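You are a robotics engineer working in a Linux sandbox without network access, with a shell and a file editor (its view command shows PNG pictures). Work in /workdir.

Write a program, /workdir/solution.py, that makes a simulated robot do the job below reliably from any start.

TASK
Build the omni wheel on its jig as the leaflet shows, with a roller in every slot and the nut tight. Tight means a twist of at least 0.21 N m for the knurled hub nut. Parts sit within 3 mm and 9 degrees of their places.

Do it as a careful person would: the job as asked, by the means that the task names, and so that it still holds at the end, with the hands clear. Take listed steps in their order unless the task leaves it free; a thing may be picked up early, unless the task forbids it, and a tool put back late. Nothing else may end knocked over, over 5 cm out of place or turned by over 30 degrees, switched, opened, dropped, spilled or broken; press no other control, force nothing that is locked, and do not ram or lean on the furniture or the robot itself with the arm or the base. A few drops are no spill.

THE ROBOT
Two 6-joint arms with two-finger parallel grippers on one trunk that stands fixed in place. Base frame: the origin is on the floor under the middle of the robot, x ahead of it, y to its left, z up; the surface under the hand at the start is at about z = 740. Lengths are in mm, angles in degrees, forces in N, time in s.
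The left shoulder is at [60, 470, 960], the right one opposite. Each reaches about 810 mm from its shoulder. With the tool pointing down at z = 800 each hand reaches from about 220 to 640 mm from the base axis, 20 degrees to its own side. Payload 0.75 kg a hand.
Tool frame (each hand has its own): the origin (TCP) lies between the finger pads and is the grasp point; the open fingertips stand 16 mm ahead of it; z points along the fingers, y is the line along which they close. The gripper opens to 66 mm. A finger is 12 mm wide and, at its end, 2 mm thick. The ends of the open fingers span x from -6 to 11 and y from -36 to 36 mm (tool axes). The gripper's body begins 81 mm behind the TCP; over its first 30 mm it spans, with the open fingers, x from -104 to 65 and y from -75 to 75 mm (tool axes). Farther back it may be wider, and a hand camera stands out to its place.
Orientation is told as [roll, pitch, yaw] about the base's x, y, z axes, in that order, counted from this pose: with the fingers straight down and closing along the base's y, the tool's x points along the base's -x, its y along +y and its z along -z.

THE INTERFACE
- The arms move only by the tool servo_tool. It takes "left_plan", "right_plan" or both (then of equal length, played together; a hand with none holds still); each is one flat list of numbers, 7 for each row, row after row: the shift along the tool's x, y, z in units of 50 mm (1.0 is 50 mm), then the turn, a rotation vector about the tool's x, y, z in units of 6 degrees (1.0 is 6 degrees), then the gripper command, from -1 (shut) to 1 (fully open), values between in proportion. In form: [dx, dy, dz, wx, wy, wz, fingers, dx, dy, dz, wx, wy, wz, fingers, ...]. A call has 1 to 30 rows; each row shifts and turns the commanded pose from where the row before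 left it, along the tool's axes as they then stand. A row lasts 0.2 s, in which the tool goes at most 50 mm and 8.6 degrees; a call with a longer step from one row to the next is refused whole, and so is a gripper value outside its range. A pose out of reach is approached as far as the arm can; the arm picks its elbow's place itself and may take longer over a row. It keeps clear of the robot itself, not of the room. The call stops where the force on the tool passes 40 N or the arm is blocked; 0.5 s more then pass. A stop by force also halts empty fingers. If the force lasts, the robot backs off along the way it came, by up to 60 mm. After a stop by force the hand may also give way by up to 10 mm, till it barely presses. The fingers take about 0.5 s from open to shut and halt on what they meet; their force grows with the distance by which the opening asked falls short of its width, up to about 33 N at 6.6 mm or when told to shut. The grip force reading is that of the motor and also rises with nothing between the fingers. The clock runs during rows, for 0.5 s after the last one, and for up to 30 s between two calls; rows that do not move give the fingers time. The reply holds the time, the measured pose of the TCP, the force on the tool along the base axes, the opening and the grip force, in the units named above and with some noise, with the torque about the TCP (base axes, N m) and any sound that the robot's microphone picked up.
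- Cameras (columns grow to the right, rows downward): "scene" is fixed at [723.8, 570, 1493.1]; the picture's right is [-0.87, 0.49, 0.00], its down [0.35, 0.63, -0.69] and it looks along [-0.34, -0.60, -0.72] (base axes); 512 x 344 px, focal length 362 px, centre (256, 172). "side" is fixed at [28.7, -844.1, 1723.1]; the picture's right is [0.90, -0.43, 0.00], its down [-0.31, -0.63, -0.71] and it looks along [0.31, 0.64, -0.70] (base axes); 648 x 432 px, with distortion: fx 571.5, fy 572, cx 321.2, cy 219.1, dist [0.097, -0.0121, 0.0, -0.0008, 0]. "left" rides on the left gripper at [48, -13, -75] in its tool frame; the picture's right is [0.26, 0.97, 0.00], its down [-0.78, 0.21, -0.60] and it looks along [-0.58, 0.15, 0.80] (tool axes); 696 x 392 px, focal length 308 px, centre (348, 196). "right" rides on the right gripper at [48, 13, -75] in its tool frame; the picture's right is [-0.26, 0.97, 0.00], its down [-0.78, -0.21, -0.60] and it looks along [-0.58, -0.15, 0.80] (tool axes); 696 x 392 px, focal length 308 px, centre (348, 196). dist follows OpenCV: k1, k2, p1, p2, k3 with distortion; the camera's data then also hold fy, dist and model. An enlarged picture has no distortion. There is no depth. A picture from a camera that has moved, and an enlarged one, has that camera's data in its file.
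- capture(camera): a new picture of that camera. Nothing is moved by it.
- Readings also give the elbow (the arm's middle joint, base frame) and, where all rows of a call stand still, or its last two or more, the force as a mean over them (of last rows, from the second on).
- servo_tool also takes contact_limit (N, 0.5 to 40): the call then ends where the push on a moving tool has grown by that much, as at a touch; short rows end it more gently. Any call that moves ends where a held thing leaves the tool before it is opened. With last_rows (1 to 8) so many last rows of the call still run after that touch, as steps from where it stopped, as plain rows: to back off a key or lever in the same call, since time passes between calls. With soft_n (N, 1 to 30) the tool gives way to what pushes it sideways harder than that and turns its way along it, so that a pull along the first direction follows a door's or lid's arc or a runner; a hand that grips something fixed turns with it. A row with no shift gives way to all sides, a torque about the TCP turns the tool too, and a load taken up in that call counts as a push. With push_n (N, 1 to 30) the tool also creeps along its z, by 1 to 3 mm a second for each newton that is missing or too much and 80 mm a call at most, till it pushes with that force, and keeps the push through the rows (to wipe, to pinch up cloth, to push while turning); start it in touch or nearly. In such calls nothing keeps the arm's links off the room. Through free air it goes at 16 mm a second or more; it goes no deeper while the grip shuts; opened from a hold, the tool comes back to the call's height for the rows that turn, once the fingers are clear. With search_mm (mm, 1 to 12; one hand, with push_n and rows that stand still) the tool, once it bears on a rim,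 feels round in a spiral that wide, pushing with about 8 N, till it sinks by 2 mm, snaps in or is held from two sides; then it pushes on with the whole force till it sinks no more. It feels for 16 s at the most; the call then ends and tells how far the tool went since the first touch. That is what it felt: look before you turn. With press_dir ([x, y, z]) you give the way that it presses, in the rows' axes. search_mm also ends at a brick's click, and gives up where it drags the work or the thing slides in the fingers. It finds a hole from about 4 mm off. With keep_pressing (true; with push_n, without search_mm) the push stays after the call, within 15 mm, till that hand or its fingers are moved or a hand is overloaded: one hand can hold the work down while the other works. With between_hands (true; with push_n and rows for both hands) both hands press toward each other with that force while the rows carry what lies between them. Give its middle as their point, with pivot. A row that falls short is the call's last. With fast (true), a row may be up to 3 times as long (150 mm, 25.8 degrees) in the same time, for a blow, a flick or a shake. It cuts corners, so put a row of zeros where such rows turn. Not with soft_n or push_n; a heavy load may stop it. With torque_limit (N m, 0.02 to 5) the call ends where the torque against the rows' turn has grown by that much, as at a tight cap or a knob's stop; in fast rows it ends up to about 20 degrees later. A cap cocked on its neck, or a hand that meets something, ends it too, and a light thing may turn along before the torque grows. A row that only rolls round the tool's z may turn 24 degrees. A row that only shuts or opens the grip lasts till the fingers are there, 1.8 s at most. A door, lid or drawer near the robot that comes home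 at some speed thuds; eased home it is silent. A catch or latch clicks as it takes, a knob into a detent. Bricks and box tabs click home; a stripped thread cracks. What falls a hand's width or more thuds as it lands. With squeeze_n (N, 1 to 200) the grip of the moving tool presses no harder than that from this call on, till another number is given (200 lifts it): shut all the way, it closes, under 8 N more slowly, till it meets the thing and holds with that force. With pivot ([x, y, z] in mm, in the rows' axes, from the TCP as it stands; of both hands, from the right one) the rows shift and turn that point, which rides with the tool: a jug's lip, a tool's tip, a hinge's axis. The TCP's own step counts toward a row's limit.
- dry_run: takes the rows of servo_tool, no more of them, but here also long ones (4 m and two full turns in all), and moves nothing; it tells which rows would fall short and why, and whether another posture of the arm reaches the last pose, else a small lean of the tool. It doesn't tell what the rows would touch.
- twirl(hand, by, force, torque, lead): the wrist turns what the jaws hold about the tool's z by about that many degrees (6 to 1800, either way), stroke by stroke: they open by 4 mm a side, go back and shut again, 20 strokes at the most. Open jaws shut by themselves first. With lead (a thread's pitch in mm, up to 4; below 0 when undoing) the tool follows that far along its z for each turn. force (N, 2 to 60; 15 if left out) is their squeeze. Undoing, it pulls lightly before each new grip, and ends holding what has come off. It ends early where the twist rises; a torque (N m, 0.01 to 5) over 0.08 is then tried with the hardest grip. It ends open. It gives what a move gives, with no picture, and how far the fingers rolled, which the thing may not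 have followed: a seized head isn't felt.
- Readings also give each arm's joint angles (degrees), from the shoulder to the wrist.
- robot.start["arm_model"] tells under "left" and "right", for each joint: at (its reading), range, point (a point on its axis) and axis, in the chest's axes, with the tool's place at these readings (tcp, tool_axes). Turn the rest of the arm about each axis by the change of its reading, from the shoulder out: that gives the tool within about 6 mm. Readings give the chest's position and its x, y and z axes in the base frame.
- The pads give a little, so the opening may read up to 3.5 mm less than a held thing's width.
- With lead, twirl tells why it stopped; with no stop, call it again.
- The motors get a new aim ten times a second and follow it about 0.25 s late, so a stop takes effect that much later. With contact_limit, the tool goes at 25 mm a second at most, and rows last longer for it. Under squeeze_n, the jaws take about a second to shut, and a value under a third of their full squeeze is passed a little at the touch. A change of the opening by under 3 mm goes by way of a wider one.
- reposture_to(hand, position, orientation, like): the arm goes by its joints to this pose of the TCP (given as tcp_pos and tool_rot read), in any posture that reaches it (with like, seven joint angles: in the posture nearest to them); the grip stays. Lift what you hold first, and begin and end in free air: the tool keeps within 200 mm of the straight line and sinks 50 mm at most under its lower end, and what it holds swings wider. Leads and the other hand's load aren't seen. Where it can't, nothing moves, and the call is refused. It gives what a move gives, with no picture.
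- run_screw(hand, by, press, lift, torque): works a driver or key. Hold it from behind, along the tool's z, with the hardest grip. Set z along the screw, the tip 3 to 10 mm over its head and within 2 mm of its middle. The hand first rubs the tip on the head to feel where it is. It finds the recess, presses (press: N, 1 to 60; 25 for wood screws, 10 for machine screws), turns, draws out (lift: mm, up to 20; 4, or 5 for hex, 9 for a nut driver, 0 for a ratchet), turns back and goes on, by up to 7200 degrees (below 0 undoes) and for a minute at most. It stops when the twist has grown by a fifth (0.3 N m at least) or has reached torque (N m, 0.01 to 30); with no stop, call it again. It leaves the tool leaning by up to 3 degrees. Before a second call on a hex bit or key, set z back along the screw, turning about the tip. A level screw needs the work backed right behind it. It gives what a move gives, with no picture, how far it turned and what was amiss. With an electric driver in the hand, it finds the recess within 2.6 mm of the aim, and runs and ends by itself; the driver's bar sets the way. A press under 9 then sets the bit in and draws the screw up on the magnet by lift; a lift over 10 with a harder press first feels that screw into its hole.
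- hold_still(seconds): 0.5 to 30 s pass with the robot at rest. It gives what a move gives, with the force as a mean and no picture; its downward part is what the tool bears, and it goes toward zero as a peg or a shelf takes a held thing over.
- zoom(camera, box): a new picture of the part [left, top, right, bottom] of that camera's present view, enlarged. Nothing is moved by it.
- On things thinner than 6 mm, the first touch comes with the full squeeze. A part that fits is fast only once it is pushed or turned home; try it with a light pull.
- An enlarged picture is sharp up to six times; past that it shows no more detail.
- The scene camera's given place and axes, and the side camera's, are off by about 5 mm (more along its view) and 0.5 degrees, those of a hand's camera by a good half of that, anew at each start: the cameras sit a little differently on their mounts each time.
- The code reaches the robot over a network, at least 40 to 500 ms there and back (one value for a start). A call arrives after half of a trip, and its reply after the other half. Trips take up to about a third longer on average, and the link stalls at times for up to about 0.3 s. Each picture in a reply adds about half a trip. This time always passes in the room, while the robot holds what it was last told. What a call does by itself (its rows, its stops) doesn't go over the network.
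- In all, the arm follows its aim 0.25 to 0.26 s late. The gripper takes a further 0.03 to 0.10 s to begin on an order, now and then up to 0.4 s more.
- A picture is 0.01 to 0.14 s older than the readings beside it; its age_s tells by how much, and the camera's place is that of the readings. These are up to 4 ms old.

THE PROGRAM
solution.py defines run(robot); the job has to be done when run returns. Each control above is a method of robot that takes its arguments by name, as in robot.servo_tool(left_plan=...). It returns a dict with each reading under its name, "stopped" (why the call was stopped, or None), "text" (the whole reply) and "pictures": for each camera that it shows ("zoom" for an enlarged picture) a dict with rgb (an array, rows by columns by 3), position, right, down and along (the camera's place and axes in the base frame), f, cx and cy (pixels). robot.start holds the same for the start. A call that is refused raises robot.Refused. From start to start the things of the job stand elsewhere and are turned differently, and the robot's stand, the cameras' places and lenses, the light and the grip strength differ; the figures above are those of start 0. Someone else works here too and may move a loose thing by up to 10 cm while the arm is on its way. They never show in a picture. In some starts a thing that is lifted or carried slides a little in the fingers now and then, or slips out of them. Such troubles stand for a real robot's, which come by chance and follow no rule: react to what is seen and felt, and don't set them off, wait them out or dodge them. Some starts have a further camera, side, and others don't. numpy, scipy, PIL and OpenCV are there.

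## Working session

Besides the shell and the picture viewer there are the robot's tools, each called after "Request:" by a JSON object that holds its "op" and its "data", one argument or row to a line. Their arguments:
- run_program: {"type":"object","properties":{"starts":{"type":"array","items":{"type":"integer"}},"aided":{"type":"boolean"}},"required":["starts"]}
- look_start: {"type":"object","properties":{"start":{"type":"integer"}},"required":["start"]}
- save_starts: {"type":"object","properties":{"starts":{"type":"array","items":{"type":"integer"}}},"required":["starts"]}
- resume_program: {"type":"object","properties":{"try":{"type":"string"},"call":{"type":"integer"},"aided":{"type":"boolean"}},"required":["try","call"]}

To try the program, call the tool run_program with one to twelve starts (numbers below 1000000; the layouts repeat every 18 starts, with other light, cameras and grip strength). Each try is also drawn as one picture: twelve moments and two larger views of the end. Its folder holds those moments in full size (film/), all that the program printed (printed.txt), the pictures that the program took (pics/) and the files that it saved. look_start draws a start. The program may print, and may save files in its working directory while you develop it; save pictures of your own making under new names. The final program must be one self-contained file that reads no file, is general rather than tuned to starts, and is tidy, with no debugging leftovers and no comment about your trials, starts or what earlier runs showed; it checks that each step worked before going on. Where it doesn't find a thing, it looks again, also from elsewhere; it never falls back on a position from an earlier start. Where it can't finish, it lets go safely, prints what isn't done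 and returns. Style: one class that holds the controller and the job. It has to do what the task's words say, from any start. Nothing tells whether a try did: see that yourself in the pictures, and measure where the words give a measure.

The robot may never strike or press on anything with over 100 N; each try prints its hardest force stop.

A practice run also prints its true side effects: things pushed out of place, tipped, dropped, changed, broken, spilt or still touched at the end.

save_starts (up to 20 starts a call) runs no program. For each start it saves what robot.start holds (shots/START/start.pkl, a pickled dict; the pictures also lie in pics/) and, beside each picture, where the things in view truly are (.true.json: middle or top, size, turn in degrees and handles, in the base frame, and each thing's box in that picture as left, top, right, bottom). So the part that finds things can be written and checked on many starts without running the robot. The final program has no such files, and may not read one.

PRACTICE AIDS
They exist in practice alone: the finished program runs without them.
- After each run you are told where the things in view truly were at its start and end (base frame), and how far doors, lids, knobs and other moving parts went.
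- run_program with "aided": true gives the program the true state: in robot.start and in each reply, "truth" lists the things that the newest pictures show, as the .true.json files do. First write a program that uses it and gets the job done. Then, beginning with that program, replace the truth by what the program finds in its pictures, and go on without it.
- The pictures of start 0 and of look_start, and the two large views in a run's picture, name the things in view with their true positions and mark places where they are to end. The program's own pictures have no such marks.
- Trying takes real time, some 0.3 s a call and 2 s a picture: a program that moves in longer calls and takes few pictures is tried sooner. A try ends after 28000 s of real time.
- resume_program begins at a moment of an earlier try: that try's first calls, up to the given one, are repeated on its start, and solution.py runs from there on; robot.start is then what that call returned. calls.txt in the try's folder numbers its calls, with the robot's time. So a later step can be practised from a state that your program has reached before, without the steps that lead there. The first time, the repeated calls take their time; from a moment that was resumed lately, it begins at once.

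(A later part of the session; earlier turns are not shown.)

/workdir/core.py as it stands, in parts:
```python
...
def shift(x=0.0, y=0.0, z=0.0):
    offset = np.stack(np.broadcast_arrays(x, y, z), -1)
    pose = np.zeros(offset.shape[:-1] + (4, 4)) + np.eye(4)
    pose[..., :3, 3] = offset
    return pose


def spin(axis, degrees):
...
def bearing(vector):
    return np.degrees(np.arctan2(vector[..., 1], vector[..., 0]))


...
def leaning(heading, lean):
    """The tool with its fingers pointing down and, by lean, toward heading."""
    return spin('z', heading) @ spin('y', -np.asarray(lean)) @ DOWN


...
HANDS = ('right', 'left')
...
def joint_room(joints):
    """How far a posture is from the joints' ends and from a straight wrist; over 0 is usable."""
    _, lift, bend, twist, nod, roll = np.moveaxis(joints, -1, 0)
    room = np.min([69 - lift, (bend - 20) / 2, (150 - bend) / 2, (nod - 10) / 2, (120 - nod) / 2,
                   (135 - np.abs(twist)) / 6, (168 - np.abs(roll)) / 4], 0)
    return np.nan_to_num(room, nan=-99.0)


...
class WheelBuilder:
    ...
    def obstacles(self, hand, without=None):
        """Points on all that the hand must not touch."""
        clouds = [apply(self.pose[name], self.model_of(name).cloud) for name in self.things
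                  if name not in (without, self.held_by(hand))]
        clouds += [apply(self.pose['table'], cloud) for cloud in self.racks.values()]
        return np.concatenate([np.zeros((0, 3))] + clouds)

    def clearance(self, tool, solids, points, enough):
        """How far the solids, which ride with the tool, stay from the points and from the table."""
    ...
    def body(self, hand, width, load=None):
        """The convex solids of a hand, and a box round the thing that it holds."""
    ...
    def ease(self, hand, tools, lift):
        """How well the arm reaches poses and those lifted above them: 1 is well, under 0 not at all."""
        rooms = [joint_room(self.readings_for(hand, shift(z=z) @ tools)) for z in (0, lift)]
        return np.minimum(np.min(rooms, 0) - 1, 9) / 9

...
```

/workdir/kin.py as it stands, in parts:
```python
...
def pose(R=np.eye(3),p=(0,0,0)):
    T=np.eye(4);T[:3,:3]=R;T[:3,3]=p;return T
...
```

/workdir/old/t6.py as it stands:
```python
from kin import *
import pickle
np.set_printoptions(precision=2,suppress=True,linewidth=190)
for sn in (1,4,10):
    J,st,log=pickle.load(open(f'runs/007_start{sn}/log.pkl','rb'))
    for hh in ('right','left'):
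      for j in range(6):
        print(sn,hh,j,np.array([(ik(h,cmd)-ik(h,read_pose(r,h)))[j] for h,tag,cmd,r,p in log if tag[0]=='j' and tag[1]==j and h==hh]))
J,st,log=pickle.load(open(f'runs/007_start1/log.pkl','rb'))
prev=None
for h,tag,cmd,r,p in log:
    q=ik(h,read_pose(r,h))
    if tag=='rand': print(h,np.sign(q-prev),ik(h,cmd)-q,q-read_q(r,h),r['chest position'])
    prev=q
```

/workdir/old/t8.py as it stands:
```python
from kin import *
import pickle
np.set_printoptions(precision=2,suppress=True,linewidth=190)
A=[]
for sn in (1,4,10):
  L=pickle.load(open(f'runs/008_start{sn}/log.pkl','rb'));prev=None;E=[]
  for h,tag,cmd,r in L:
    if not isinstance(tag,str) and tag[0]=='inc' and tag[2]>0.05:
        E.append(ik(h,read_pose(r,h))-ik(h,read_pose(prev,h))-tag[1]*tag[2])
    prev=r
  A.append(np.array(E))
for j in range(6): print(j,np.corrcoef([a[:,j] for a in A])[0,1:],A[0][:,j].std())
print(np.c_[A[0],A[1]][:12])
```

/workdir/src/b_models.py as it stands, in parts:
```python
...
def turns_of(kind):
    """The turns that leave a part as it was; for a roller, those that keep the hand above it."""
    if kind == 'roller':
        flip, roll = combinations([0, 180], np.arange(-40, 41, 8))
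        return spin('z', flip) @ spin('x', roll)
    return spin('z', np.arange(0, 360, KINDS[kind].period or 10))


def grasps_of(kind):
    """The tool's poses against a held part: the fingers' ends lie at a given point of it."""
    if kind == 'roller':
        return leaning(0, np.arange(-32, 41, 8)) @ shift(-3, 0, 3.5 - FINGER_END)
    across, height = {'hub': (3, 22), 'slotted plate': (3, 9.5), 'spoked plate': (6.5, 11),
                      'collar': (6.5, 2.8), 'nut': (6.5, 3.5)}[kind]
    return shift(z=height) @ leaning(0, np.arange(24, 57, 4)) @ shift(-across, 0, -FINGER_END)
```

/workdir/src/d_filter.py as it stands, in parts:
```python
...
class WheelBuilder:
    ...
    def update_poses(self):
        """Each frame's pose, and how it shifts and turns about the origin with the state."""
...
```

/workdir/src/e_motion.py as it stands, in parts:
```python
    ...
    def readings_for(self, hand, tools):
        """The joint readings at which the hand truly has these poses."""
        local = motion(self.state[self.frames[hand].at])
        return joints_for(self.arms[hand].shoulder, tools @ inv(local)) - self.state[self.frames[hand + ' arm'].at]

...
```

```bash
cd /workdir && cat src/e_motion.py src/f_plan.py src/g_job.py
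```

```text
    # --------------------------------------------------------------------------------- moving

    @staticmethod
    def read_tool(reply, hand):
        roll, pitch, yaw = reply[hand + '_tool_rot']
        return shift(*reply[hand + '_tcp_pos']) @ spin('z', yaw) @ spin('y', pitch) @ spin('x', roll) @ DOWN

    def note(self, reply):
        self.reply = reply
        for hand, arm in self.arms.items():
            self.set_joints(hand, self.read_tool(reply, hand))
            arm.width = reply[hand + '_width']
        self.update_poses()

    def readings_for(self, hand, tools):
        """The joint readings at which the hand truly has these poses."""
        local = motion(self.state[self.frames[hand].at])
        return joints_for(self.arms[hand].shoulder, tools @ inv(local)) - self.state[self.frames[hand + ' arm'].at]

    def tools_for(self, hand, joints):
        joints = joints + self.state[self.frames[hand + ' arm'].at]
        return joint_frames(self.arms[hand].shoulder, joints)[-1] @ motion(self.state[self.frames[hand].at])

    def reposture(self, hand, tool):
        """Goes to a pose in free air by the robot's own means, after which the aim is known exactly."""
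        angles = Rotation.from_matrix((tool @ DOWN)[:3, :3]).as_euler('xyz', degrees=True)
        self.note(self.robot.reposture_to(hand=hand, position=tool[:3, 3].tolist(), orientation=angles.tolist()))
        self.arms[hand].aim, self.arms[hand].way = tool, np.zeros(6)

    def send(self, hand, aims, **options):
        """Plays commanded poses as rows."""
        arm, rows = self.arms[hand], []
        for aim in aims:
            step = step_of(inv(arm.aim) @ aim)
            for pose in slide(arm.aim, aim, int(max(norm(step[:3]) / 45, norm(step[3:]) / 8)) + 1):
                rows.append([*step_of(inv(arm.aim) @ pose) / [50, 50, 50, 6, 6, 6], arm.grip])
                arm.aim = pose
        for first in range(0, len(rows), 30):
            plan = {hand + '_plan': np.ravel(rows[first:first + 30]).tolist()}
            self.note(self.robot.servo_tool(**plan, **options))
            if self.reply['stopped']:
                arm.aim, arm.way = self.read_tool(self.reply, hand), np.zeros(6)
                raise self.Setback(f'the {hand} arm was stopped: {self.reply["stopped"]}')

    def felt(self, hand, change):
        """The part of a change of the joints that shows at the fingertips."""
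        lever = self.lever[hand][:, self.frames[hand + ' arm'].at].copy()
        lever[:3] += np.cross(lever[3:].T, apply(self.pose[hand], FINGERTIP)).T
        lever *= np.array([1, 1, 0.7, 57, 57, 57])[:, None]
        return np.linalg.solve(lever.T @ lever + 1.5 * np.eye(6), lever.T @ lever @ change)

    def aims_for(self, hand, path, least=RELUCTANCE):
        """Commanded poses that lead the joints through path, making up for sag and friction."""
        arm, aims = self.arms[hand], []
        if not np.isfinite(path).all():
            raise self.Setback(f'the {hand} hand cannot reach there')
        mark = arm.joints
        for joints in path:
            moving = np.abs(joints - mark) > least
            arm.way, mark = np.where(moving, np.sign(joints - mark), arm.way), np.where(moving, joints, mark)
            aims.append(joints + friction_lag(joints, arm.way) + arm.trim[arm.way.astype(int) + 1, np.arange(6)])
        return list(joint_frames(arm.shoulder, np.array(aims))[-1])

    def drive(self, hand, path, rest=1, learn=True, least=RELUCTANCE, **options):
        """Moves the joints through path, one posture a row, and learns from where they come to rest."""
        arm, wish = self.arms[hand], path[-1]
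        offset = arm.joints - arm.wish
        if np.abs(offset).max() < 2:
            path = path + np.outer(np.arange(1, len(path) + 1) / len(path), offset - self.felt(hand, offset))
        aims = self.aims_for(hand, path, least)
        self.send(hand, aims + aims[-1:] * rest, **options)
        arm.wish = wish
        if learn:
            miss = np.clip(self.felt(hand, path[-1] - arm.joints), -0.6, 0.6)
            arm.trim += miss * np.where(np.arange(-1, 2)[:, None] == arm.way, 0.35, 0.21)

    def straight(self, hand, goal, stride=8.0, **options):
        step = step_of(inv(self.pose[hand]) @ goal)
        count = int(max(norm(step[:3]) / stride, norm(step[3:]) / 4)) + 1
        self.drive(hand, self.readings_for(hand, slide(self.pose[hand], goal, count)), **options)

    def settle(self, hand, goal, within=0.6, point=FINGERTIP, tries=7):
        """Corrects the hand's pose until a point of it is that close sideways; gives the miss."""
        for left in range(tries, -1, -1):
            miss = apply(goal, point) - apply(self.pose[hand], point)
            turn = norm(step_of(inv(self.pose[hand]) @ goal)[3:])
            miss = max(norm(miss[:2]), abs(miss[2]) / 2, turn / 1.5)
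            if miss < within or not left:
                self.log('settle', tries - left, miss)
                return miss
            self.straight(hand, goal, least=KEENNESS)

    def set_fingers(self, hand, width, squeeze=200):
        """Opens the fingers to width, or with a width of 0 shuts them with the given force."""
        arm = self.arms[hand]
        arm.grip = float(np.clip(2 * width / FULLY_OPEN - 1, -1, 1))
        self.send(hand, [arm.aim] * (2 if width else 5), squeeze_n=squeeze)

    # --------------------------------------------------------------------------------- planning

    def held_by(self, hand):
        return next((name for name in self.things if self.frames[name].parent == hand), None)

    def obstacles(self, hand, without=None):
        """Points on all that the hand must not touch."""
        clouds = [apply(self.pose[name], self.model_of(name).cloud) for name in self.things
                  if name not in (without, self.held_by(hand))]
        clouds += [apply(self.pose['table'], cloud) for cloud in self.racks.values()]
        return np.concatenate([np.zeros((0, 3))] + clouds)

    def clearance(self, tool, solids, points, enough):
        """How far the solids, which ride with the tool, stay from the points and from the table."""
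        points = apply(inv(tool), points[norm(points - tool[:3, 3], axis=1) < 190])
        least = enough
        for corners, planes in solids:
            near = points[((points > corners.min(0) - least) & (points < corners.max(0) + least)).all(1)]
            if len(near):
                least = min(least, (near @ planes[:, :3].T - planes[:, 3]).max(1).min())
            heights = apply(inv(self.pose['table']) @ tool, corners)[:, 2]
            least = min(least, heights.min() + 5 * (corners[:, 2].max() > 0))
        return least

    def body(self, hand, width, load=None):
        """The convex solids of a hand, and a box round the thing that it holds."""
        solids = hand_solids(width)
        if load:
            corners = self.model_of(load).corners
            box = block(*np.c_[corners.min(0), corners.max(0)].ravel())
            solids = solids + [placed(inv(self.pose[hand]) @ self.pose[load], box)]
        return [(solid[0], hull_planes(solid)) for solid in solids]

    def travel(self, hand, goal, **options):
        """Takes the hand to a pose in the free, on as low an arch as clears everything."""
        arm = self.arms[hand]
        start, end = arm.joints, self.readings_for(hand, goal)
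        if not np.isfinite(end).all():
            raise self.Setback(f'the {hand} hand cannot reach there')
        solids = self.body(hand, max(arm.width, (arm.grip + 1) * FULLY_OPEN / 2), self.held_by(hand))
        other = mesh(hand_solids(self.arms[OTHER[hand]].width), spacing=12).cloud
        points = np.r_[self.obstacles(hand), apply(self.pose[OTHER[hand]], other)]
        needed = min(self.clearance(tool, solids, points, 15) for tool in (self.pose[hand], goal)) - 2
        best = -np.inf, None
        for arch in (0, 20, 45, 75, 110, 150):
            count = int(1.3 * max(np.abs((end - start) / JOINT_STRIDE).max(), arch / 10)) + 2
            time = np.linspace(0, 1, count + 1)[1:]
            tools = self.tools_for(hand, start + np.outer(time ** 2 * (3 - 2 * time), end - start))
            tools = shift(z=arch * np.sin(np.pi * time)) @ tools
            path = self.readings_for(hand, tools)
            if not np.abs(np.diff(np.r_[[start], path], axis=0)).max() < 25:
                continue
            between = np.concatenate([slide(a, b, 2) for a, b in zip([self.pose[hand], *tools], tools)])
            room = min(self.clearance(tool, solids, points, needed) for tool in between)
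            best = max(best, (room, path), key=lambda option: option[0])
            if room >= needed:
                break
        if best[0] < min(needed, 3):
            raise self.Setback(f'the {hand} hand has no free way')
        self.drive(hand, best[1], rest=2, **options)

    def viewpoint(self, hand, point, distance, azimuth, elevation):
        """The tool's pose from which its camera has the point above the fingers in its picture."""
        sight = self.arms[hand].mount[:3, :3] @ [0, -0.36, 1]
        sight /= norm(sight)
        turn = leaning(azimuth + 180, 90 - elevation)
        turn = turn @ spin('x', np.degrees(np.arcsin(sight[1]))) @ spin('y', np.degrees(np.arctan2(-sight[0], sight[2])))
        return shift(*point) @ turn @ shift(*(-distance * sight - self.arms[hand].mount[:3, 3]))

    def ease(self, hand, tools, lift):
        """How well the arm reaches poses and those lifted above them: 1 is well, under 0 not at all."""
        rooms = [joint_room(self.readings_for(hand, shift(z=z) @ tools)) for z in (0, lift)]
        return np.minimum(np.min(rooms, 0) - 1, 9) / 9

    def best_pose(self, hand, tools, lift, solids, points):
        """The merit and the index of the most fitting of some poses of the tool."""
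        ease = self.ease(hand, tools, lift)
        merits = ease - (1 + tools[:, 2, 2]) - 2 * (ease < 0)
        best = -np.inf, None
        for index in np.argsort(-merits):
            if ease[index] < 0 or merits[index] + 1.5 < best[0]:
                break
            room = self.clearance(tools[index], solids, points, 4.0)
            if room > 0.5:
                best = max(best, (merits[index] + 1.5 * room / 4, index), key=lambda option: option[0])
        return best

    def plan(self, hand, name, seat):
        """How the hand best takes a part and sets it on a seat, or None if it cannot."""
        kind = self.things[name]
        turns, points, best = turns_of(kind), self.obstacles(hand, without=name), None
        solids = self.body(hand, KINDS[kind].width + 2 * GAP_TO_LET_GO)
        for grasp in grasps_of(kind):
            setting, end = self.best_pose(hand, self.pose[seat.parent] @ seat.pose @ turns @ grasp,
                                          seat.gates[0] + 10, solids, points)
            for gap in GAPS_TO_TAKE if end is not None else ():
                width = KINDS[kind].width + 2 * gap
                taking, start = self.best_pose(hand, self.pose[name] @ turns @ grasp, HOVER, self.body(hand, width), points)
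                merit = setting + taking + gap / 10
                if start is not None and (best is None or merit > best.merit):
                    best = Record(hand=hand, name=name, merit=merit, width=width, grasp=grasp,
                                  taken=turns[start], set=turns[end])
        return best

    # --------------------------------------------------------------------------------- the job

    def stand_by(self, hand):
        """Takes a hand to its post beside the jig, from where its camera watches the other hand."""
        post = self.viewpoint(hand, self.pose['jig'][:3, 3] + [0, 0, 35], 290, -SIDE[hand] * 105, 40)
        if norm(step_of(inv(self.pose[hand]) @ post)[:3]) > 15:
            self.arms[hand].grip = 1.0
            self.travel(hand, post)

    def survey(self):
        """Looks over the table with both hands, which finds the things and calibrates the arms."""
        for hand in HANDS:
            self.reposture(hand, shift(300, -330 * SIDE[hand], 1000) @ leaning(30 * SIDE[hand], 0))
        for hand in HANDS:
            for x, y, z, heading, lean in SURVEY:
                self.travel(hand, shift(x, -y * SIDE[hand], z) @ leaning(heading * SIDE[hand], lean))
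                self.review(self.look(hand))
            if 'jig' not in self.things:
                raise self.Setback('the jig was not found')
            self.stand_by(hand)
            self.refine([self.look(hand, self.pose['jig'][:3, 3], 110)], ['jig'])
        for name in ROLLERS:
            if name in self.things:
                self.racks[name] = apply(shift(*self.on_table(name)[:2, 3]), RACK_PATCH)

    def refine(self, pictures, names):
        was = {hand: inv(self.pose['jig']) @ self.pose[hand] for hand in HANDS}
        shares = self.fit(pictures, names)
        self.log('refine', shares, pictures=pictures, names=names)
        for hand in HANDS:
            self.log('jump', hand, step_of(inv(was[hand]) @ inv(self.pose['jig']) @ self.pose[hand]), self.arms[hand].way, self.state[self.frames[hand].at])
        return shares

    def landmarks(self):
        """The things on the jig that are large and plain enough to steer by."""
        return [name for name in ('jig', 'slotted plate', 'spoked plate', 'hub')
                if name in self.things and (name == 'jig' or name in self.seated.values())]

    def locate(self, hand, name):
        """Takes a close look at a loose part; tells whether it is there."""
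        kind, before = self.things[name], self.snapshot()
        model, period = self.models[kind], KINDS[kind].period
        picture = self.look(hand, apply(self.pose[name], model.middle), model.radius + 20)
        yaws = {'slotted plate': [0, 30], 'roller': [0, 45, 90, 135]}.get(kind, [0])
        spread = [30, 30, 0.5, 0, 2, 15] if kind == 'roller' else [30, 30, 0, 0, 0, period / 6]
        before = self.snapshot()
        share = self.best_fit([picture], name, 'table', self.on_table(name) @ spin('z', yaws), spread, near=4)
        seen, coloured = self.shows(picture, name)
        self.log('locate', name, share, seen, coloured, pictures=[picture], names=[name, hand])
        if share > KINDS[kind].share and coloured > 0.4:
            return True
        self.restore(before)
        return False

    def choose(self, seat):
        """The best plan to fill a seat; its own hand and the parts nearest to it come first."""
        for hands in ([seat.hand], [OTHER[seat.hand]]) if seat.hand else (HANDS,):
            names = [name for name in NAMES[seat.kind] if name in self.things and self.is_loose(name)]
            names.sort(key=lambda name: norm(self.pose[name][:2, 3] - self.arms[hands[0]].shoulder[:2]))
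            for name in names:
                plans = [plan for plan in (self.plan(hand, name, seat) for hand in hands) if plan]
                if plans:
                    return max(plans, key=lambda plan: plan.merit)
        raise self.Setback(f'no {seat.kind} can be reached')

    def take(self, seat):
        """Picks up a part for the seat and gives the plan by which it is held."""
        plan = self.choose(seat)
        hand, name = plan.hand, plan.name
        self.stand_by(OTHER[hand])
        for _ in range(4):
            tool = self.pose[name] @ plan.taken @ plan.grasp
            self.log('plan', hand, name, plan.merit, plan.width, self.readings_for(hand, tool))
            self.arms[hand].grip = 2 * plan.width / FULLY_OPEN - 1
            self.travel(hand, shift(z=HOVER) @ tool)
            if not self.locate(hand, name):
                del self.things[name]
                raise self.Setback(f'the {name} is no longer where it was')
            moved = step_of(inv(tool) @ self.pose[name] @ plan.taken @ plan.grasp)
            if norm(moved[:3]) < 5 and norm(moved[3:]) < 8:
                break
            plan = self.plan(hand, name, seat)
            if plan is None:
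                raise self.Setback(f'the {name} cannot be reached')
        tool = self.pose[name] @ plan.taken @ plan.grasp
        self.straight(hand, shift(z=NEARLY) @ tool)
        self.settle(hand, shift(z=NEARLY) @ tool, within=1.0)
        self.straight(hand, shift(z=1) @ tool, stride=5)
        self.settle(hand, shift(z=0.5) @ tool, within=0.8, tries=3)
        self.log('grasp', step_of(inv(tool) @ self.pose[hand]), pictures=[hand], names=[name, hand])
        self.set_fingers(hand, 0, SQUEEZE)
        self.log('shut', self.arms[hand].width, self.reply[hand + '_grip_force'], pictures=[hand], names=[name, hand])
        self.attach(name, hand, shift(*FINGERTIP), [1.5, 0.3, 1.5, 1, 3, 1], rest=shift(*np.negative(FINGERTIP)) @ inv(plan.grasp))
        self.update_poses()
        self.check_hold(hand)
        self.straight(hand, shift(z=LIFT) @ self.pose[hand], learn=False)
        return plan

    def check_hold(self, hand):
        name = self.held_by(hand)
        if abs(self.arms[hand].width - KINDS[self.things[name]].width + 1) > 3.5:
            del self.things[name]
            raise self.Setback(f'the {name} is not in the fingers')

    def watch(self, hand, point, radius):
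        return [self.look(camera, point, radius) for camera in (hand, OTHER[hand])]

    def measure(self, hand, seat):
        """Measures the held part against the wheel, with the cameras of both hands."""
        name = self.held_by(hand)
        self.check_hold(hand)
        self.attach(name, hand, shift(*FINGERTIP), [2.5, 0.5, 2.5, 1.5, 5, 1.5],
                    rest=shift(*np.negative(FINGERTIP)) @ inv(self.pose[hand]) @ self.pose[name])
        model = self.model_of(name)
        ends = apply(self.pose[name], model.middle), (self.pose[seat.parent] @ seat.pose)[:3, 3]
        pictures = self.watch(hand, np.mean(ends, 0), max(model.radius, 30) + norm(ends[0] - ends[1]) / 2)
        shares = self.refine(pictures, self.landmarks() + [name])
        self.log('in hand', self.state[self.frames[name].at], self.doubt(name, seat.parent))
        return shares[name]

    def set_down(self, plan, seat):
        """Leads the held part through the seat's gates and lets it go there."""
        hand, name = plan.hand, plan.name

        def tool_at(height):
            return self.pose[seat.parent] @ shift(z=height) @ seat.pose @ plan.set @ inv(self.pose[name]) @ self.pose[hand]

        def height():
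            return (inv(self.pose[seat.parent]) @ self.pose[name])[2, 3] - seat.pose[2, 3]

        self.travel(hand, tool_at(seat.gates[0] + 10))
        self.measure(hand, seat)
        origin = (inv(self.pose[hand]) @ self.pose[name])[:3, 3]
        for gate in seat.gates:
            for attempt in range(5):
                self.straight(hand, tool_at(gate + 3))
                self.settle(hand, tool_at(gate + 3), seat.within, origin)
                below = max(gate - 6, 0)
                self.straight(hand, tool_at(below), stride=4.5, learn=False)
                self.log('gate', gate, height(), step_of(inv(tool_at(below)) @ self.pose[hand]), self.reply[hand + '_contact_force'])
                if height() < max(gate - 2.5, 2):
                    break
                self.straight(hand, tool_at(gate + 5), learn=False)
                self.measure(hand, seat)
            else:
                raise self.Setback(f'the {name} does not go in')
        if height() > 1.5:
            self.straight(hand, tool_at(0), stride=5, learn=False)
        if height() > 1.5:
            self.straight(hand, tool_at(-min(height(), 4)), stride=5, learn=False)
        self.log('down', height(), step_of(inv(tool_at(0)) @ self.pose[hand]), pictures=HANDS, names=[name])
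        self.set_fingers(hand, KINDS[seat.kind].width + 2 * GAP_TO_LET_GO)
        self.attach(name, seat.parent, seat.pose @ plan.set, [1, 1, 2, 2, 2, 3])
        self.straight(hand, shift(z=seat.gates[0] + 20) @ self.pose[hand], learn=False)

    def mount(self, seat):
        if seat.kind == 'roller':
            azimuth = 30 * round((seat.azimuth - bearing(self.pose[seat.parent][:2, 0])) / 30)
            seat.pose = spin('z', azimuth) @ shift(52.3, 0, 12) @ spin('z', 90)
        plan = self.take(seat)
        self.set_down(plan, seat)
        name = plan.name
        model = self.model_of(name)
        pictures = self.watch(plan.hand, apply(self.pose[name], model.middle), model.radius + 20)
        self.refine(pictures, self.landmarks() + [name])
        self.log('seated', name, self.state[self.frames[name].at])
        self.seated[seat.label] = name

    def build(self):
        if not self.things:
            self.survey()
        for seat in SEATS:
            if seat.label not in self.seated:
                self.log('checkpoint', seat.label)
                self.mount(seat)
```

View /workdir/start0/pics/000_scene.png

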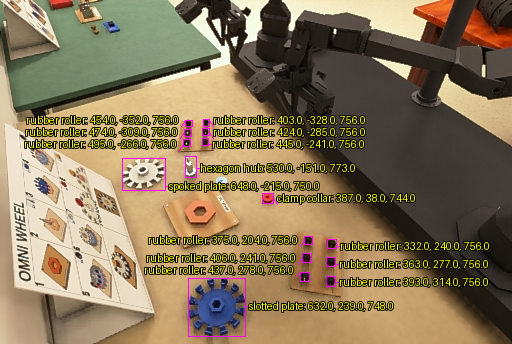

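```bash
cd /workdir && ls runs v | head -80 && cat t8.py && nproc && free -g && ls runs/015_start0 runs/015_start0/o | head -100
```

```text
runs:
002_start0
003_start0
004_start0
005_start0
006_start0
007_start1
007_start10
007_start4
008_start1
008_start10
008_start4
009_start1
010_start18
010_start20
010_start23
010_start27
011_start18
012_start18
012_start19
013_start0
014_start0
015_start0
015_start2
015_start9

v:
a.png
b.png
c.png
cal1.pkl
cal10.pkl
cal4.pkl
d.png
e.png
f.png
g.png
from dbg import *
from t6 import put_truth
class R: start=pickle.load(open('shots/0/start.pkl','rb'))
b=WheelBuilder(R)
tr=pickle.load(open('runs/010_start18/log.pkl','rb'))[1][1][3]['truth'];put_truth(b,tr)
b.things['jig']='jig';b.attach('jig','table',shift(566,0,0)@spin('z',90),[0]*6);b.update_poses()
for h in HANDS:
    for x,y,z,hd,l in SURVEY:
        q=b.readings_for(h,shift(x,-y*SIDE[h],z)@leaning(hd*SIDE[h],l));print(q,joint_room(q))
    for az in (85,95,105,115):
      for el in (35,40,50):
        T=b.viewpoint(h,[566,0,775],290,-SIDE[h]*az,el);q=b.readings_for(h,T);C=T@b.arms[h].mount
        print(h,az,el,T[:3,3],q,joint_room(q).round(),project(b.lenses[h],apply(inv(C),[566,0,775])))
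t=time.time();p=b.choose(SEATS[0]);print(time.time()-t,p.hand,p.merit,p.width,b.readings_for(p.hand,b.pose['hub']@p.taken@p.grasp),b.readings_for(p.hand,b.pose['jig']@SEATS[0].pose@p.set@p.grasp))
2
               total        used        free      shared  buff/cache   available
Mem:               3           0           3           0           0           3
Swap:              0           0           0
runs/015_start0:
calls.txt
ck_119.pkl
ck_18.pkl
ck_37.pkl
ck_56.pkl
ck_75.pkl
ck_98.pkl
film
film.png
log.pkl
log.txt
o
pics
printed.txt
solution.py

runs/015_start0/o:
0010_refine_right.jpg
0018_refine_left.jpg
0020_locate_right.jpg
0028_refine_left.jpg
0028_refine_right.jpg
0037_refine_left.jpg
0037_refine_right.jpg
0040_locate_left.jpg
0047_refine_left.jpg
0047_refine_right.jpg
0056_refine_left.jpg
0056_refine_right.jpg
0059_locate_right.jpg
0067_refine_left.jpg
0067_refine_right.jpg
0075_refine_left.jpg
0075_refine_right.jpg
0078_locate_right.jpg
0081_locate_right.jpg
0090_refine_left.jpg
0090_refine_right.jpg
0098_refine_left.jpg
0098_refine_right.jpg
0100_locate_right.jpg
0112_refine_left.jpg
0112_refine_right.jpg
0119_refine_left.jpg
0119_refine_right.jpg
```

```bash
cd /workdir && cat > t10.py <<'EOF'
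from dbg import *
import sys
class R:
    start={};Refused=Exception
def load(run,call):
    b=start(R,run=run,call=call);b.log=lambda *a,**k:None;return b
if __name__=='__main__':
  for run,call in (('015_start0',119),('015_start9',102)):
    b=load(run,call)
    print(run,b.seated,b.pose['jig'][:3,3],bearing(b.pose['slotted plate'][:2,0]))
    kind='roller';turns=turns_of(kind);G=grasps_of(kind)
    for az in range(-90,270,30):
      for hand in HANDS:
        azimuth = 30 * round((az - bearing(b.pose['slotted plate'][:2, 0])) / 30)
        sp = spin('z', azimuth) @ shift(52.3, 0, 12) @ spin('z', 90)
        pts=b.obstacles(hand);solids=b.body(hand,26)
        n=0;ok=0;best=[]
        for gi,g in enumerate(G):
            tools=b.pose['slotted plate']@sp@turns@g
            e=b.ease(hand,tools,21)
            for i in np.flatnonzero(e>=0):
                n+=1;c=b.clearance(tools[i],solids,pts,4.0)
                if c>0.5: ok+=1
                best.append((round(c,1),round(e[i],2),-32+8*gi,i//11,-40+8*(i%11)))
        print(az,round(bearing(b.pose['slotted plate'][:2,0])+azimuth),hand,n,ok,sorted(best)[::-1][:3])
EOF
python3 t10.py; tail -5 runs/015_start0/log.txt
```

```text
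015_start0 {'hub': 'hub', 'slotted plate': 'slotted plate', 'roller at -90 degrees': 'roller 4', 'roller at -60 degrees': 'roller 2', 'roller at -30 degrees': 'roller 5'} [558.41  -0.27 739.66] -30.135178880312544
-90 -90 right 45 44 [(np.float64(2.9), np.float64(0.33), 0, np.int64(0), np.int64(32)), (np.float64(2.8), np.float64(1.0), 8, np.int64(0), np.int64(32)), (np.float64(2.8), np.float64(0.97), 16, np.int64(0), np.int64(32))]
-90 -90 left 8 0 [(np.float64(-1.5), np.float64(0.06), 40, np.int64(0), np.int64(-24)), (np.float64(-1.7), np.float64(0.38), -32, np.int64(1), np.int64(32)), (np.float64(-4.5), np.float64(0.34), 32, np.int64(0), np.int64(-32))]
-60 -60 right 34 25 [(np.float64(3.1), np.float64(0.43), 24, np.int64(0), np.int64(24)), (np.float64(3.1), np.float64(0.3), 24, np.int64(0), np.int64(32)), (np.float64(3.1), np.float64(0.11), -32, np.int64(1), np.int64(-32))]
-60 -60 left 0 0 []
-30 -30 right 14 2 [(np.float64(1.1), np.float64(0.02), 40, np.int64(0), np.int64(8)), (np.float64(0.9), np.float64(0.43), 40, np.int64(0), np.int64(0)), (np.float64(0.5), np.float64(0.31), -32, np.int64(1), np.int64(8))]
-30 -30 left 0 0 []
0 0 right 9 0 [(np.float64(-4.1), np.float64(0.24), 32, np.int64(0), np.int64(-32)), (np.float64(-4.2), np.float64(0.28), -32, np.int64(1), np.int64(32)), (np.float64(-5.0), np.float64(0.03), -24, np.int64(1), np.int64(32))]
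0 0 left 10 0 [(np.float64(-2.4), np.float64(0.25), -32, np.int64(0), np.int64(-32)), (np.float64(-3.0), np.float64(0.27), 40, np.int64(1), np.int64(32)), (np.float64(-3.2), np.float64(0.22), 32, np.int64(1), np.int64(32))]
30 30 right 0 0 []
30 30 left 13 4 [(np.float64(2.1), np.float64(0.4), 40, np.int64(1), np.int64(0)), (np.float64(1.4), np.float64(0.12), 32, np.int64(1), np.int64(8)), (np.float64(1.1), np.float64(0.28), -32, np.int64(0), np.int64(-8))]
60 60 right 0 0 []
60 60 left 34 26 [(4.0, np.float64(1.0), 32, np.int64(1), np.int64(-16)), (4.0, np.float64(0.42), 24, np.int64(1), np.int64(-16)), (4.0, np.float64(0.28), 40, np.int64(1), np.int64(-16))]
90 90 right 8 0 [(np.float64(-1.2), np.float64(0.07), 40, np.int64(1), np.int64(24)), (np.float64(-3.1), np.float64(0.37), -32, np.int64(0), np.int64(-32)), (np.float64(-3.3), np.float64(0.39), 40, np.int64(1), np.int64(32))]
90 90 left 45 45 [(4.0, np.float64(1.0), -24, np.int64(0), np.int64(8)), (4.0, np.float64(1.0), -32, np.int64(0), np.int64(8)), (4.0, np.float64(0.95), -24, np.int64(0), np.int64(16))]
120 120 right 15 6 [(np.float64(3.4), np.float64(0.31), 40, np.int64(1), np.int64(-8)), (np.float64(2.9), np.float64(0.09), -32, np.int64(0), np.int64(0)), (np.float64(2.1), np.float64(0.63), 40, np.int64(1), np.int64(0))]
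120 120 left 66 66 [(4.0, np.float64(1.0), 32, np.int64(1), np.int64(-16)), (4.0, np.float64(1.0), 32, np.int64(1), np.int64(-24)), (4.0, np.float64(1.0), 24, np.int64(1), np.int64(-16))]
150 150 right 33 26 [(4.0, np.float64(0.92), 32, np.int64(1), np.int64(-16)), (4.0, np.float64(0.91), 32, np.int64(1), np.int64(-24)), (4.0, np.float64(0.67), 24, np.int64(1), np.int64(-24))]
150 150 left 69 69 [(4.0, np.float64(1.0), -8, np.int64(1), np.int64(-16)), (4.0, np.float64(1.0), -8, np.int64(1), np.int64(-24)), (4.0, np.float64(1.0), -8, np.int64(0), np.int64(24))]
180 180 right 46 45 [(4.0, np.float64(1.0), 24, np.int64(1), np.int64(-16)), (4.0, np.float64(1.0), 16, np.int64(1), np.int64(-16)), (4.0, np.float64(1.0), -24, np.int64(0), np.int64(16))]
180 180 left 45 44 [(4.0, np.float64(1.0), 24, np.int64(0), np.int64(16)), (4.0, np.float64(1.0), 16, np.int64(0), np.int64(16)), (4.0, np.float64(1.0), -24, np.int64(1), np.int64(-16))]
210 210 right 70 70 [(4.0, np.float64(1.0), 24, np.int64(1), np.int64(-16)), (4.0, np.float64(1.0), 16, np.int64(1), np.int64(-16)), (4.0, np.float64(1.0), 8, np.int64(1), np.int64(-16))]
210 210 left 34 27 [(4.0, np.float64(0.96), 32, np.int64(0), np.int64(16)), (4.0, np.float64(0.94), 32, np.int64(0), np.int64(24)), (4.0, np.float64(0.66), 24, np.int64(0), np.int64(24))]
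240 240 right 66 66 [(4.0, np.float64(1.0), 32, np.int64(0), np.int64(16)), (4.0, np.float64(1.0), 24, np.int64(0), np.int64(16)), (4.0, np.float64(1.0), 16, np.int64(0), np.int64(16))]
240 240 left 16 5 [(np.float64(2.8), np.float64(0.3), 40, np.int64(0), np.int64(8)), (np.float64(1.8), np.float64(0.62), 40, np.int64(0), np.int64(0)), (np.float64(1.8), np.float64(0.12), -32, np.int64(1), np.int64(0))]
015_start9 {'hub': 'hub', 'slotted plate': 'slotted plate', 'roller at -90 degrees': 'roller 4', 'roller at -60 degrees': 'roller 2'} [572.89   3.3  743.65] -29.681074582505293
-90 -90 right 37 36 [(np.float64(3.1), np.float64(1.0), 32, np.int64(0), np.int64(16)), (np.float64(3.1), np.float64(1.0), 32, np.int64(0), np.int64(8)), (np.float64(3.1), np.float64(1.0), 24, np.int64(0), np.int64(24))]
-90 -90 left 7 0 [(np.float64(-1.7), np.float64(0.14), -32, np.int64(1), np.int64(32)), (np.float64(-4.7), np.float64(0.06), 32, np.int64(0), np.int64(-32)), (np.float64(-5.1), np.float64(0.2), 40, np.int64(0), np.int64(-32))]
-60 -60 right 22 17 [(np.float64(3.0), np.float64(0.69), 32, np.int64(0), np.int64(24)), (np.float64(3.0), np.float64(0.56), 32, np.int64(0), np.int64(32)), (np.float64(3.0), np.float64(0.06), -32, np.int64(1), np.int64(-32))]
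-60 -60 left 0 0 []
-30 -30 right 9 0 [(np.float64(0.2), np.float64(0.29), 40, np.int64(0), np.int64(-8)), (np.float64(-0.3), np.float64(0.08), -32, np.int64(1), np.int64(16)), (np.float64(-0.6), np.float64(0.53), 40, np.int64(0), np.int64(-16))]
-30 -30 left 0 0 []
0 0 right 3 0 [(np.float64(-6.2), np.float64(0.18), -32, np.int64(1), np.int64(40)), (np.float64(-8.1), np.float64(0.16), 32, np.int64(0), np.int64(-40)), (np.float64(-8.5), np.float64(0.17), 40, np.int64(0), np.int64(-40))]
0 0 left 6 0 [(np.float64(-3.0), np.float64(0.0), 40, np.int64(1), np.int64(32)), (np.float64(-6.4), np.float64(0.22), 40, np.int64(1), np.int64(40)), (np.float64(-6.5), np.float64(0.27), -32, np.int64(0), np.int64(-40))]
30 30 right 0 0 []
30 30 left 11 2 [(np.float64(2.1), np.float64(0.1), 40, np.int64(1), np.int64(0)), (np.float64(0.7), np.float64(0.44), 40, np.int64(1), np.int64(8)), (np.float64(-0.2), np.float64(0.2), -32, np.int64(0), np.int64(-16))]
60 60 right 0 0 []
60 60 left 25 19 [(4.0, np.float64(0.86), 32, np.int64(1), np.int64(-16)), (4.0, np.float64(0.45), 40, np.int64(1), np.int64(-16)), (4.0, np.float64(0.04), 24, np.int64(1), np.int64(-16))]
90 90 right 5 0 [(np.float64(-3.3), np.float64(0.11), 40, np.int64(1), np.int64(32)), (np.float64(-6.4), np.float64(0.27), 32, np.int64(1), np.int64(40)), (np.float64(-6.4), np.float64(0.16), 40, np.int64(1), np.int64(40))]
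90 90 left 40 40 [(4.0, np.float64(1.0), -32, np.int64(0), np.int64(8)), (4.0, np.float64(0.93), -24, np.int64(0), np.int64(16)), (4.0, np.float64(0.91), -32, np.int64(0), np.int64(16))]
120 120 right 10 2 [(np.float64(2.1), np.float64(0.27), 40, np.int64(1), np.int64(0)), (np.float64(0.7), np.float64(0.52), 40, np.int64(1), np.int64(8)), (np.float64(-0.5), np.float64(0.66), 40, np.int64(1), np.int64(16))]
120 120 left 63 63 [(4.0, np.float64(1.0), 32, np.int64(1), np.int64(-24)), (4.0, np.float64(1.0), 24, np.int64(1), np.int64(-24)), (4.0, np.float64(1.0), 0, np.int64(1), np.int64(-24))]
150 150 right 26 23 [(4.0, np.float64(0.98), 32, np.int64(1), np.int64(-24)), (4.0, np.float64(0.97), 32, np.int64(1), np.int64(-16)), (4.0, np.float64(0.48), 40, np.int64(1), np.int64(-16))]
150 150 left 63 63 [(4.0, np.float64(1.0), -8, np.int64(1), np.int64(-24)), (4.0, np.float64(1.0), -8, np.int64(0), np.int64(24)), (4.0, np.float64(1.0), -16, np.int64(1), np.int64(-24))]
180 180 right 41 41 [(4.0, np.float64(1.0), 40, np.int64(1), np.int64(-16)), (4.0, np.float64(1.0), 32, np.int64(1), np.int64(-16)), (4.0, np.float64(1.0), 24, np.int64(1), np.int64(-16))]
180 180 left 42 42 [(4.0, np.float64(1.0), 32, np.int64(0), np.int64(16)), (4.0, np.float64(1.0), 24, np.int64(0), np.int64(16)), (4.0, np.float64(1.0), -24, np.int64(1), np.int64(-16))]
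210 210 right 63 63 [(4.0, np.float64(1.0), 0, np.int64(0), np.int64(24)), (4.0, np.float64(1.0), -8, np.int64(0), np.int64(24)), (4.0, np.float64(1.0), -16, np.int64(0), np.int64(24))]
210 210 left 29 24 [(4.0, np.float64(1.0), 32, np.int64(0), np.int64(24)), (4.0, np.float64(1.0), 32, np.int64(0), np.int64(16)), (4.0, np.float64(0.42), 24, np.int64(0), np.int64(24))]
240 240 right 58 58 [(4.0, np.float64(1.0), -24, np.int64(1), np.int64(-24)), (4.0, np.float64(1.0), -32, np.int64(1), np.int64(-24)), (4.0, np.float64(0.9), 24, np.int64(0), np.int64(16))]
240 240 left 12 3 [(np.float64(2.8), np.float64(0.02), 40, np.int64(0), np.int64(8)), (np.float64(1.8), np.float64(0.37), 40, np.int64(0), np.int64(0)), (np.float64(0.6), np.float64(0.61), 40, np.int64(0), np.int64(-8))]
  File "/workdir/core.py", line 1063, in choose
    raise self.Setback(f'no {seat.kind} can be reached')
core.Setback: no roller can be reached

119 checkpoint end, cpu 63.86
```

```bash
cd /workdir && cat > t11.py <<'EOF'
from t10 import *
st=pickle.load(open('shots/0/start.pkl','rb'))
for j in st['arm_model']['left']['joints'] if 'joints' in st['arm_model']['left'] else st['arm_model']['left']: print(j)
b=load('015_start9',102)
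b.frames['jig'].pivot=shift(x=7)@b.frames['jig'].pivot;b.update_poses();print(b.pose['jig'][:3,3])
for az,hand in ((-30,'right'),(0,'right'),(0,'left'),(30,'left')):
  azimuth = 30 * round((az - bearing(b.pose['slotted plate'][:2, 0])) / 30)
  sp = spin('z', azimuth) @ shift(52.3, 0, 12) @ spin('z', 90)
  pts=b.obstacles(hand);solids=b.body(hand,26)
  for flip in (0,180):
    print(az,hand,flip)
    for gam in range(-64,65,8):
        g=leaning(0,gam)@shift(-3,0,3.5-FINGER_END)
        tools=b.pose['slotted plate']@sp@spin('z',flip)@spin('x',np.arange(-32,33,8))@g
        r=np.min([joint_room(b.readings_for(hand,shift(z=z)@tools)) for z in (0,21)],0)
        if (r>0).any(): print(gam,' '.join(f'{x:5.1f}/{b.clearance(t,solids,pts,9):5.1f}' if x>-3 else '     .     ' for x,t in zip(r,tools)))
EOF
python3 t11.py
```

```text
at
range
point
axis
slides
tcp
tool_axes
[579.89   3.3  743.66]
-30 right 0
32   1.8/ -4.6   0.5/ -4.4  -2.8/ -2.0      .           .           .           .           .           .     
40   5.4/ -5.9   5.5/ -2.5   4.1/ -0.6   1.5/  0.2  -2.9/  0.6      .           .           .           .     
48  -1.2/ -9.3   0.5/ -8.7   4.0/ -5.6   5.0/ -2.0   2.5/ -0.7  -1.0/ -0.2      .           .           .     
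56      .       -0.0/ -9.1   2.5/ -8.1   5.5/ -8.4   4.1/ -4.7   1.8/ -1.3  -1.2/ -1.0      .           .     
64  -2.8/ -9.0  -0.3/ -9.2   2.5/ -9.0   4.6/ -9.1   3.7/ -9.1   2.1/ -7.5   0.1/ -4.2  -2.4/ -3.0      .     
-30 right 180
-64      .       -2.2/-38.2   0.1/-38.4   2.0/-37.3   3.5/-35.0   4.3/-37.4   2.2/-38.5  -0.3/-38.2  -2.9/-36.5
-56      .           .       -0.7/-18.3   2.1/-16.5   4.2/-14.1   5.4/-16.7   2.5/-18.3   0.1/-19.1      .     
-48      .           .           .       -0.1/ -0.4   3.1/ -0.9   5.4/ -4.3   3.4/ -7.4  -0.1/ -9.2  -1.6/ -9.3
-40      .           .           .           .       -1.2/  0.9   2.5/ -0.1   4.8/ -1.4   2.3/ -4.9  -2.9/ -7.7
-32      .           .           .           .           .           .       -0.7/ -0.3   1.2/ -1.4  -1.6/ -1.9
0 right 0
0 right 180
0 left 0
0 left 180
30 left 0
-64  -2.2/-36.7   0.3/-38.3   2.7/-38.6   4.7/-37.5   4.1/-35.1   2.6/-37.4   0.8/-38.5  -1.4/-38.3      .     
-56      .       -1.0/-19.2   1.2/-18.5   4.0/-16.8   4.9/-14.2   2.9/-16.7   0.3/-18.4      .           .     
-48      .       -1.9/ -6.6   1.7/ -4.0   5.6/  0.5   4.0/  1.8   1.1/  2.9      .           .           .     
-40  -2.8/ -7.0   2.0/ -3.1   5.2/ -0.4   3.7/  0.7   0.4/  2.1      .           .           .           .     
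-32  -2.2/ -2.4   0.9/ -1.4   1.0/ -0.2      .           .           .           .           .           .     
30 left 180
32      .           .           .           .           .           .       -0.3/ -0.5   2.1/ -1.9   3.0/ -3.8
40      .           .           .           .       -0.4/  2.1   3.1/  0.7   5.3/ -0.4   4.9/ -1.2   3.6/ -3.0
48      .           .           .        0.7/  2.9   3.9/  1.9   5.7/  0.7   1.9/ -0.6  -1.6/ -3.5  -2.7/ -8.0
56      .           .        0.3/  2.9   3.0/  0.9   5.1/ -1.0   3.8/ -1.4   0.9/ -4.7  -1.4/ -6.3      .     
64      .       -1.1/  0.9   1.2/ -0.3   3.1/ -1.8   4.6/ -3.6   4.8/ -5.6   2.6/ -6.5  -1.0/ -6.1  -2.5/ -7.8
```

```bash
cd /workdir && python3 -c "
import pickle
st=pickle.load(open('shots/0/start.pkl','rb'))
for h in ('left','right'):
  for k,v in st['arm_model'][h].items(): print(k,v)
"; ls old v pics; cat runs/004_start0/printed.txt | head -50
```

```text
at [53.64, 25.17, 0.0, 61.72, 0.01, 94.43, 53.4]
range [[-175.0, 175.0], [-104.0, 70.0], [0.0, 0.0], [2.0, 178.0], [-175.0, 175.0], [-105.0, 126.0], [-175.0, 175.0]]
point [[60.0, 470.0, -48.1], [60.0, 470.0, 0.0], [60.0, 470.0, 0.0], [167.6, 323.8, 246.2], [286.0, 163.0, 257.0], [345.2, 82.6, 262.5], [343.7, 84.5, 157.7]]
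axis [[0.0, 0.0, -1.0], [0.8053, 0.5928, 0.0], [0.0, 0.0, 0.0], [0.8053, 0.5928, 0.0], [-0.5919, 0.8042, -0.0543], [0.8054, 0.5928, -0.0003], [0.0139, -0.0184, 0.9997]]
slides [False, False, False, False, False, False, False]
tcp [342.5, 86.3, 62.8]
tool_axes [[-0.9999, 0.0034, 0.0132], [0.0036, 0.9998, 0.0184], [-0.0131, 0.0184, -0.9997]]
at [40.16, 5.64, 0.0, 85.16, 0.02, 90.36, 40.04]
range [[-175.0, 175.0], [-104.0, 70.0], [0.0, 0.0], [2.0, 178.0], [-175.0, 175.0], [-105.0, 126.0], [-175.0, 175.0]]
point [[60.0, -470.0, -48.0], [60.0, -470.0, 0.0], [60.0, -470.0, 0.0], [127.8, -412.8, 292.7], [280.7, -283.8, 289.9], [357.1, -219.3, 288.5], [355.4, -220.7, 183.8]]
axis [[0.0, 0.0, 1.0], [-0.6449, 0.7643, 0.0], [0.0, 0.0, 0.0], [-0.6449, 0.7643, 0.0], [0.7642, 0.6448, -0.0139], [-0.6449, 0.7643, 0.0003], [-0.0156, -0.0127, -0.9998]]
slides [False, False, False, False, False, False, False]
tcp [354.0, -221.9, 88.8]
tool_axes [[-0.9999, -0.0012, 0.0148], [-0.0014, 0.9999, -0.0127], [-0.0148, -0.0127, -0.9998]]
old:
ctl_experiment.py
t1.py
t2.py
t3.py
t4.py
t5.py
t6.py
t7.py
t8.py
t9.py

pics:

v:
a.png
b.png
c.png
cal1.pkl
cal10.pkl
cal4.pkl
d.png
e.png
f.png
g.png
hub right [ 488. -185.  862.] [34. 26. 94.  0. 39. -1.]
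    1.2539193630218506 1.0758275985717773
hub right [ 461. -203.  830.] [  33.   22.  123.  178.   10. -178.]
    1.1869518756866455 1.0159473419189453
spoked right [ 587. -246.  840.] [23. 36. 83. -0. 36.  0.]
    1.3275680541992188 0.9074921607971191
spoked right [ 600. -208.  874.] [26. 50. 47. -1. 73. 63.]
    1.2254488468170166 0.8450112342834473
jig right [533. -39. 846.] [42. 54. 47.  0. 59. -1.]
    1.3666911125183105 0.8541960716247559
jig right [508. -22. 838.] [45. 44. 73. -3. 29. 94.]
    1.1824932098388672 0.9480311870574951
roller right [ 443. -250.  820.] [30. 29. 97.  0. 55. -0.]
    1.3486666679382324 0.8779795169830322
roller right [ 437. -268.  814.] [ 23.  21. 115.  25.  30. -57.]
    1.2269046306610107 0.8921976089477539
slotted left [589. 261. 830.] [-21.  39.  79.  -0.  42.   1.]
    1.2258968353271484 1.0668768882751465
slotted left [601. 269. 832.] [-20.  36.  87.  -2.  27. 104.]
    1.7298080921173096 0.9220049381256104
collar left [380.  55. 807.] [-53.  38.  83.   1.  49.  -3.]
    1.3386647701263428 1.0548911094665527
```

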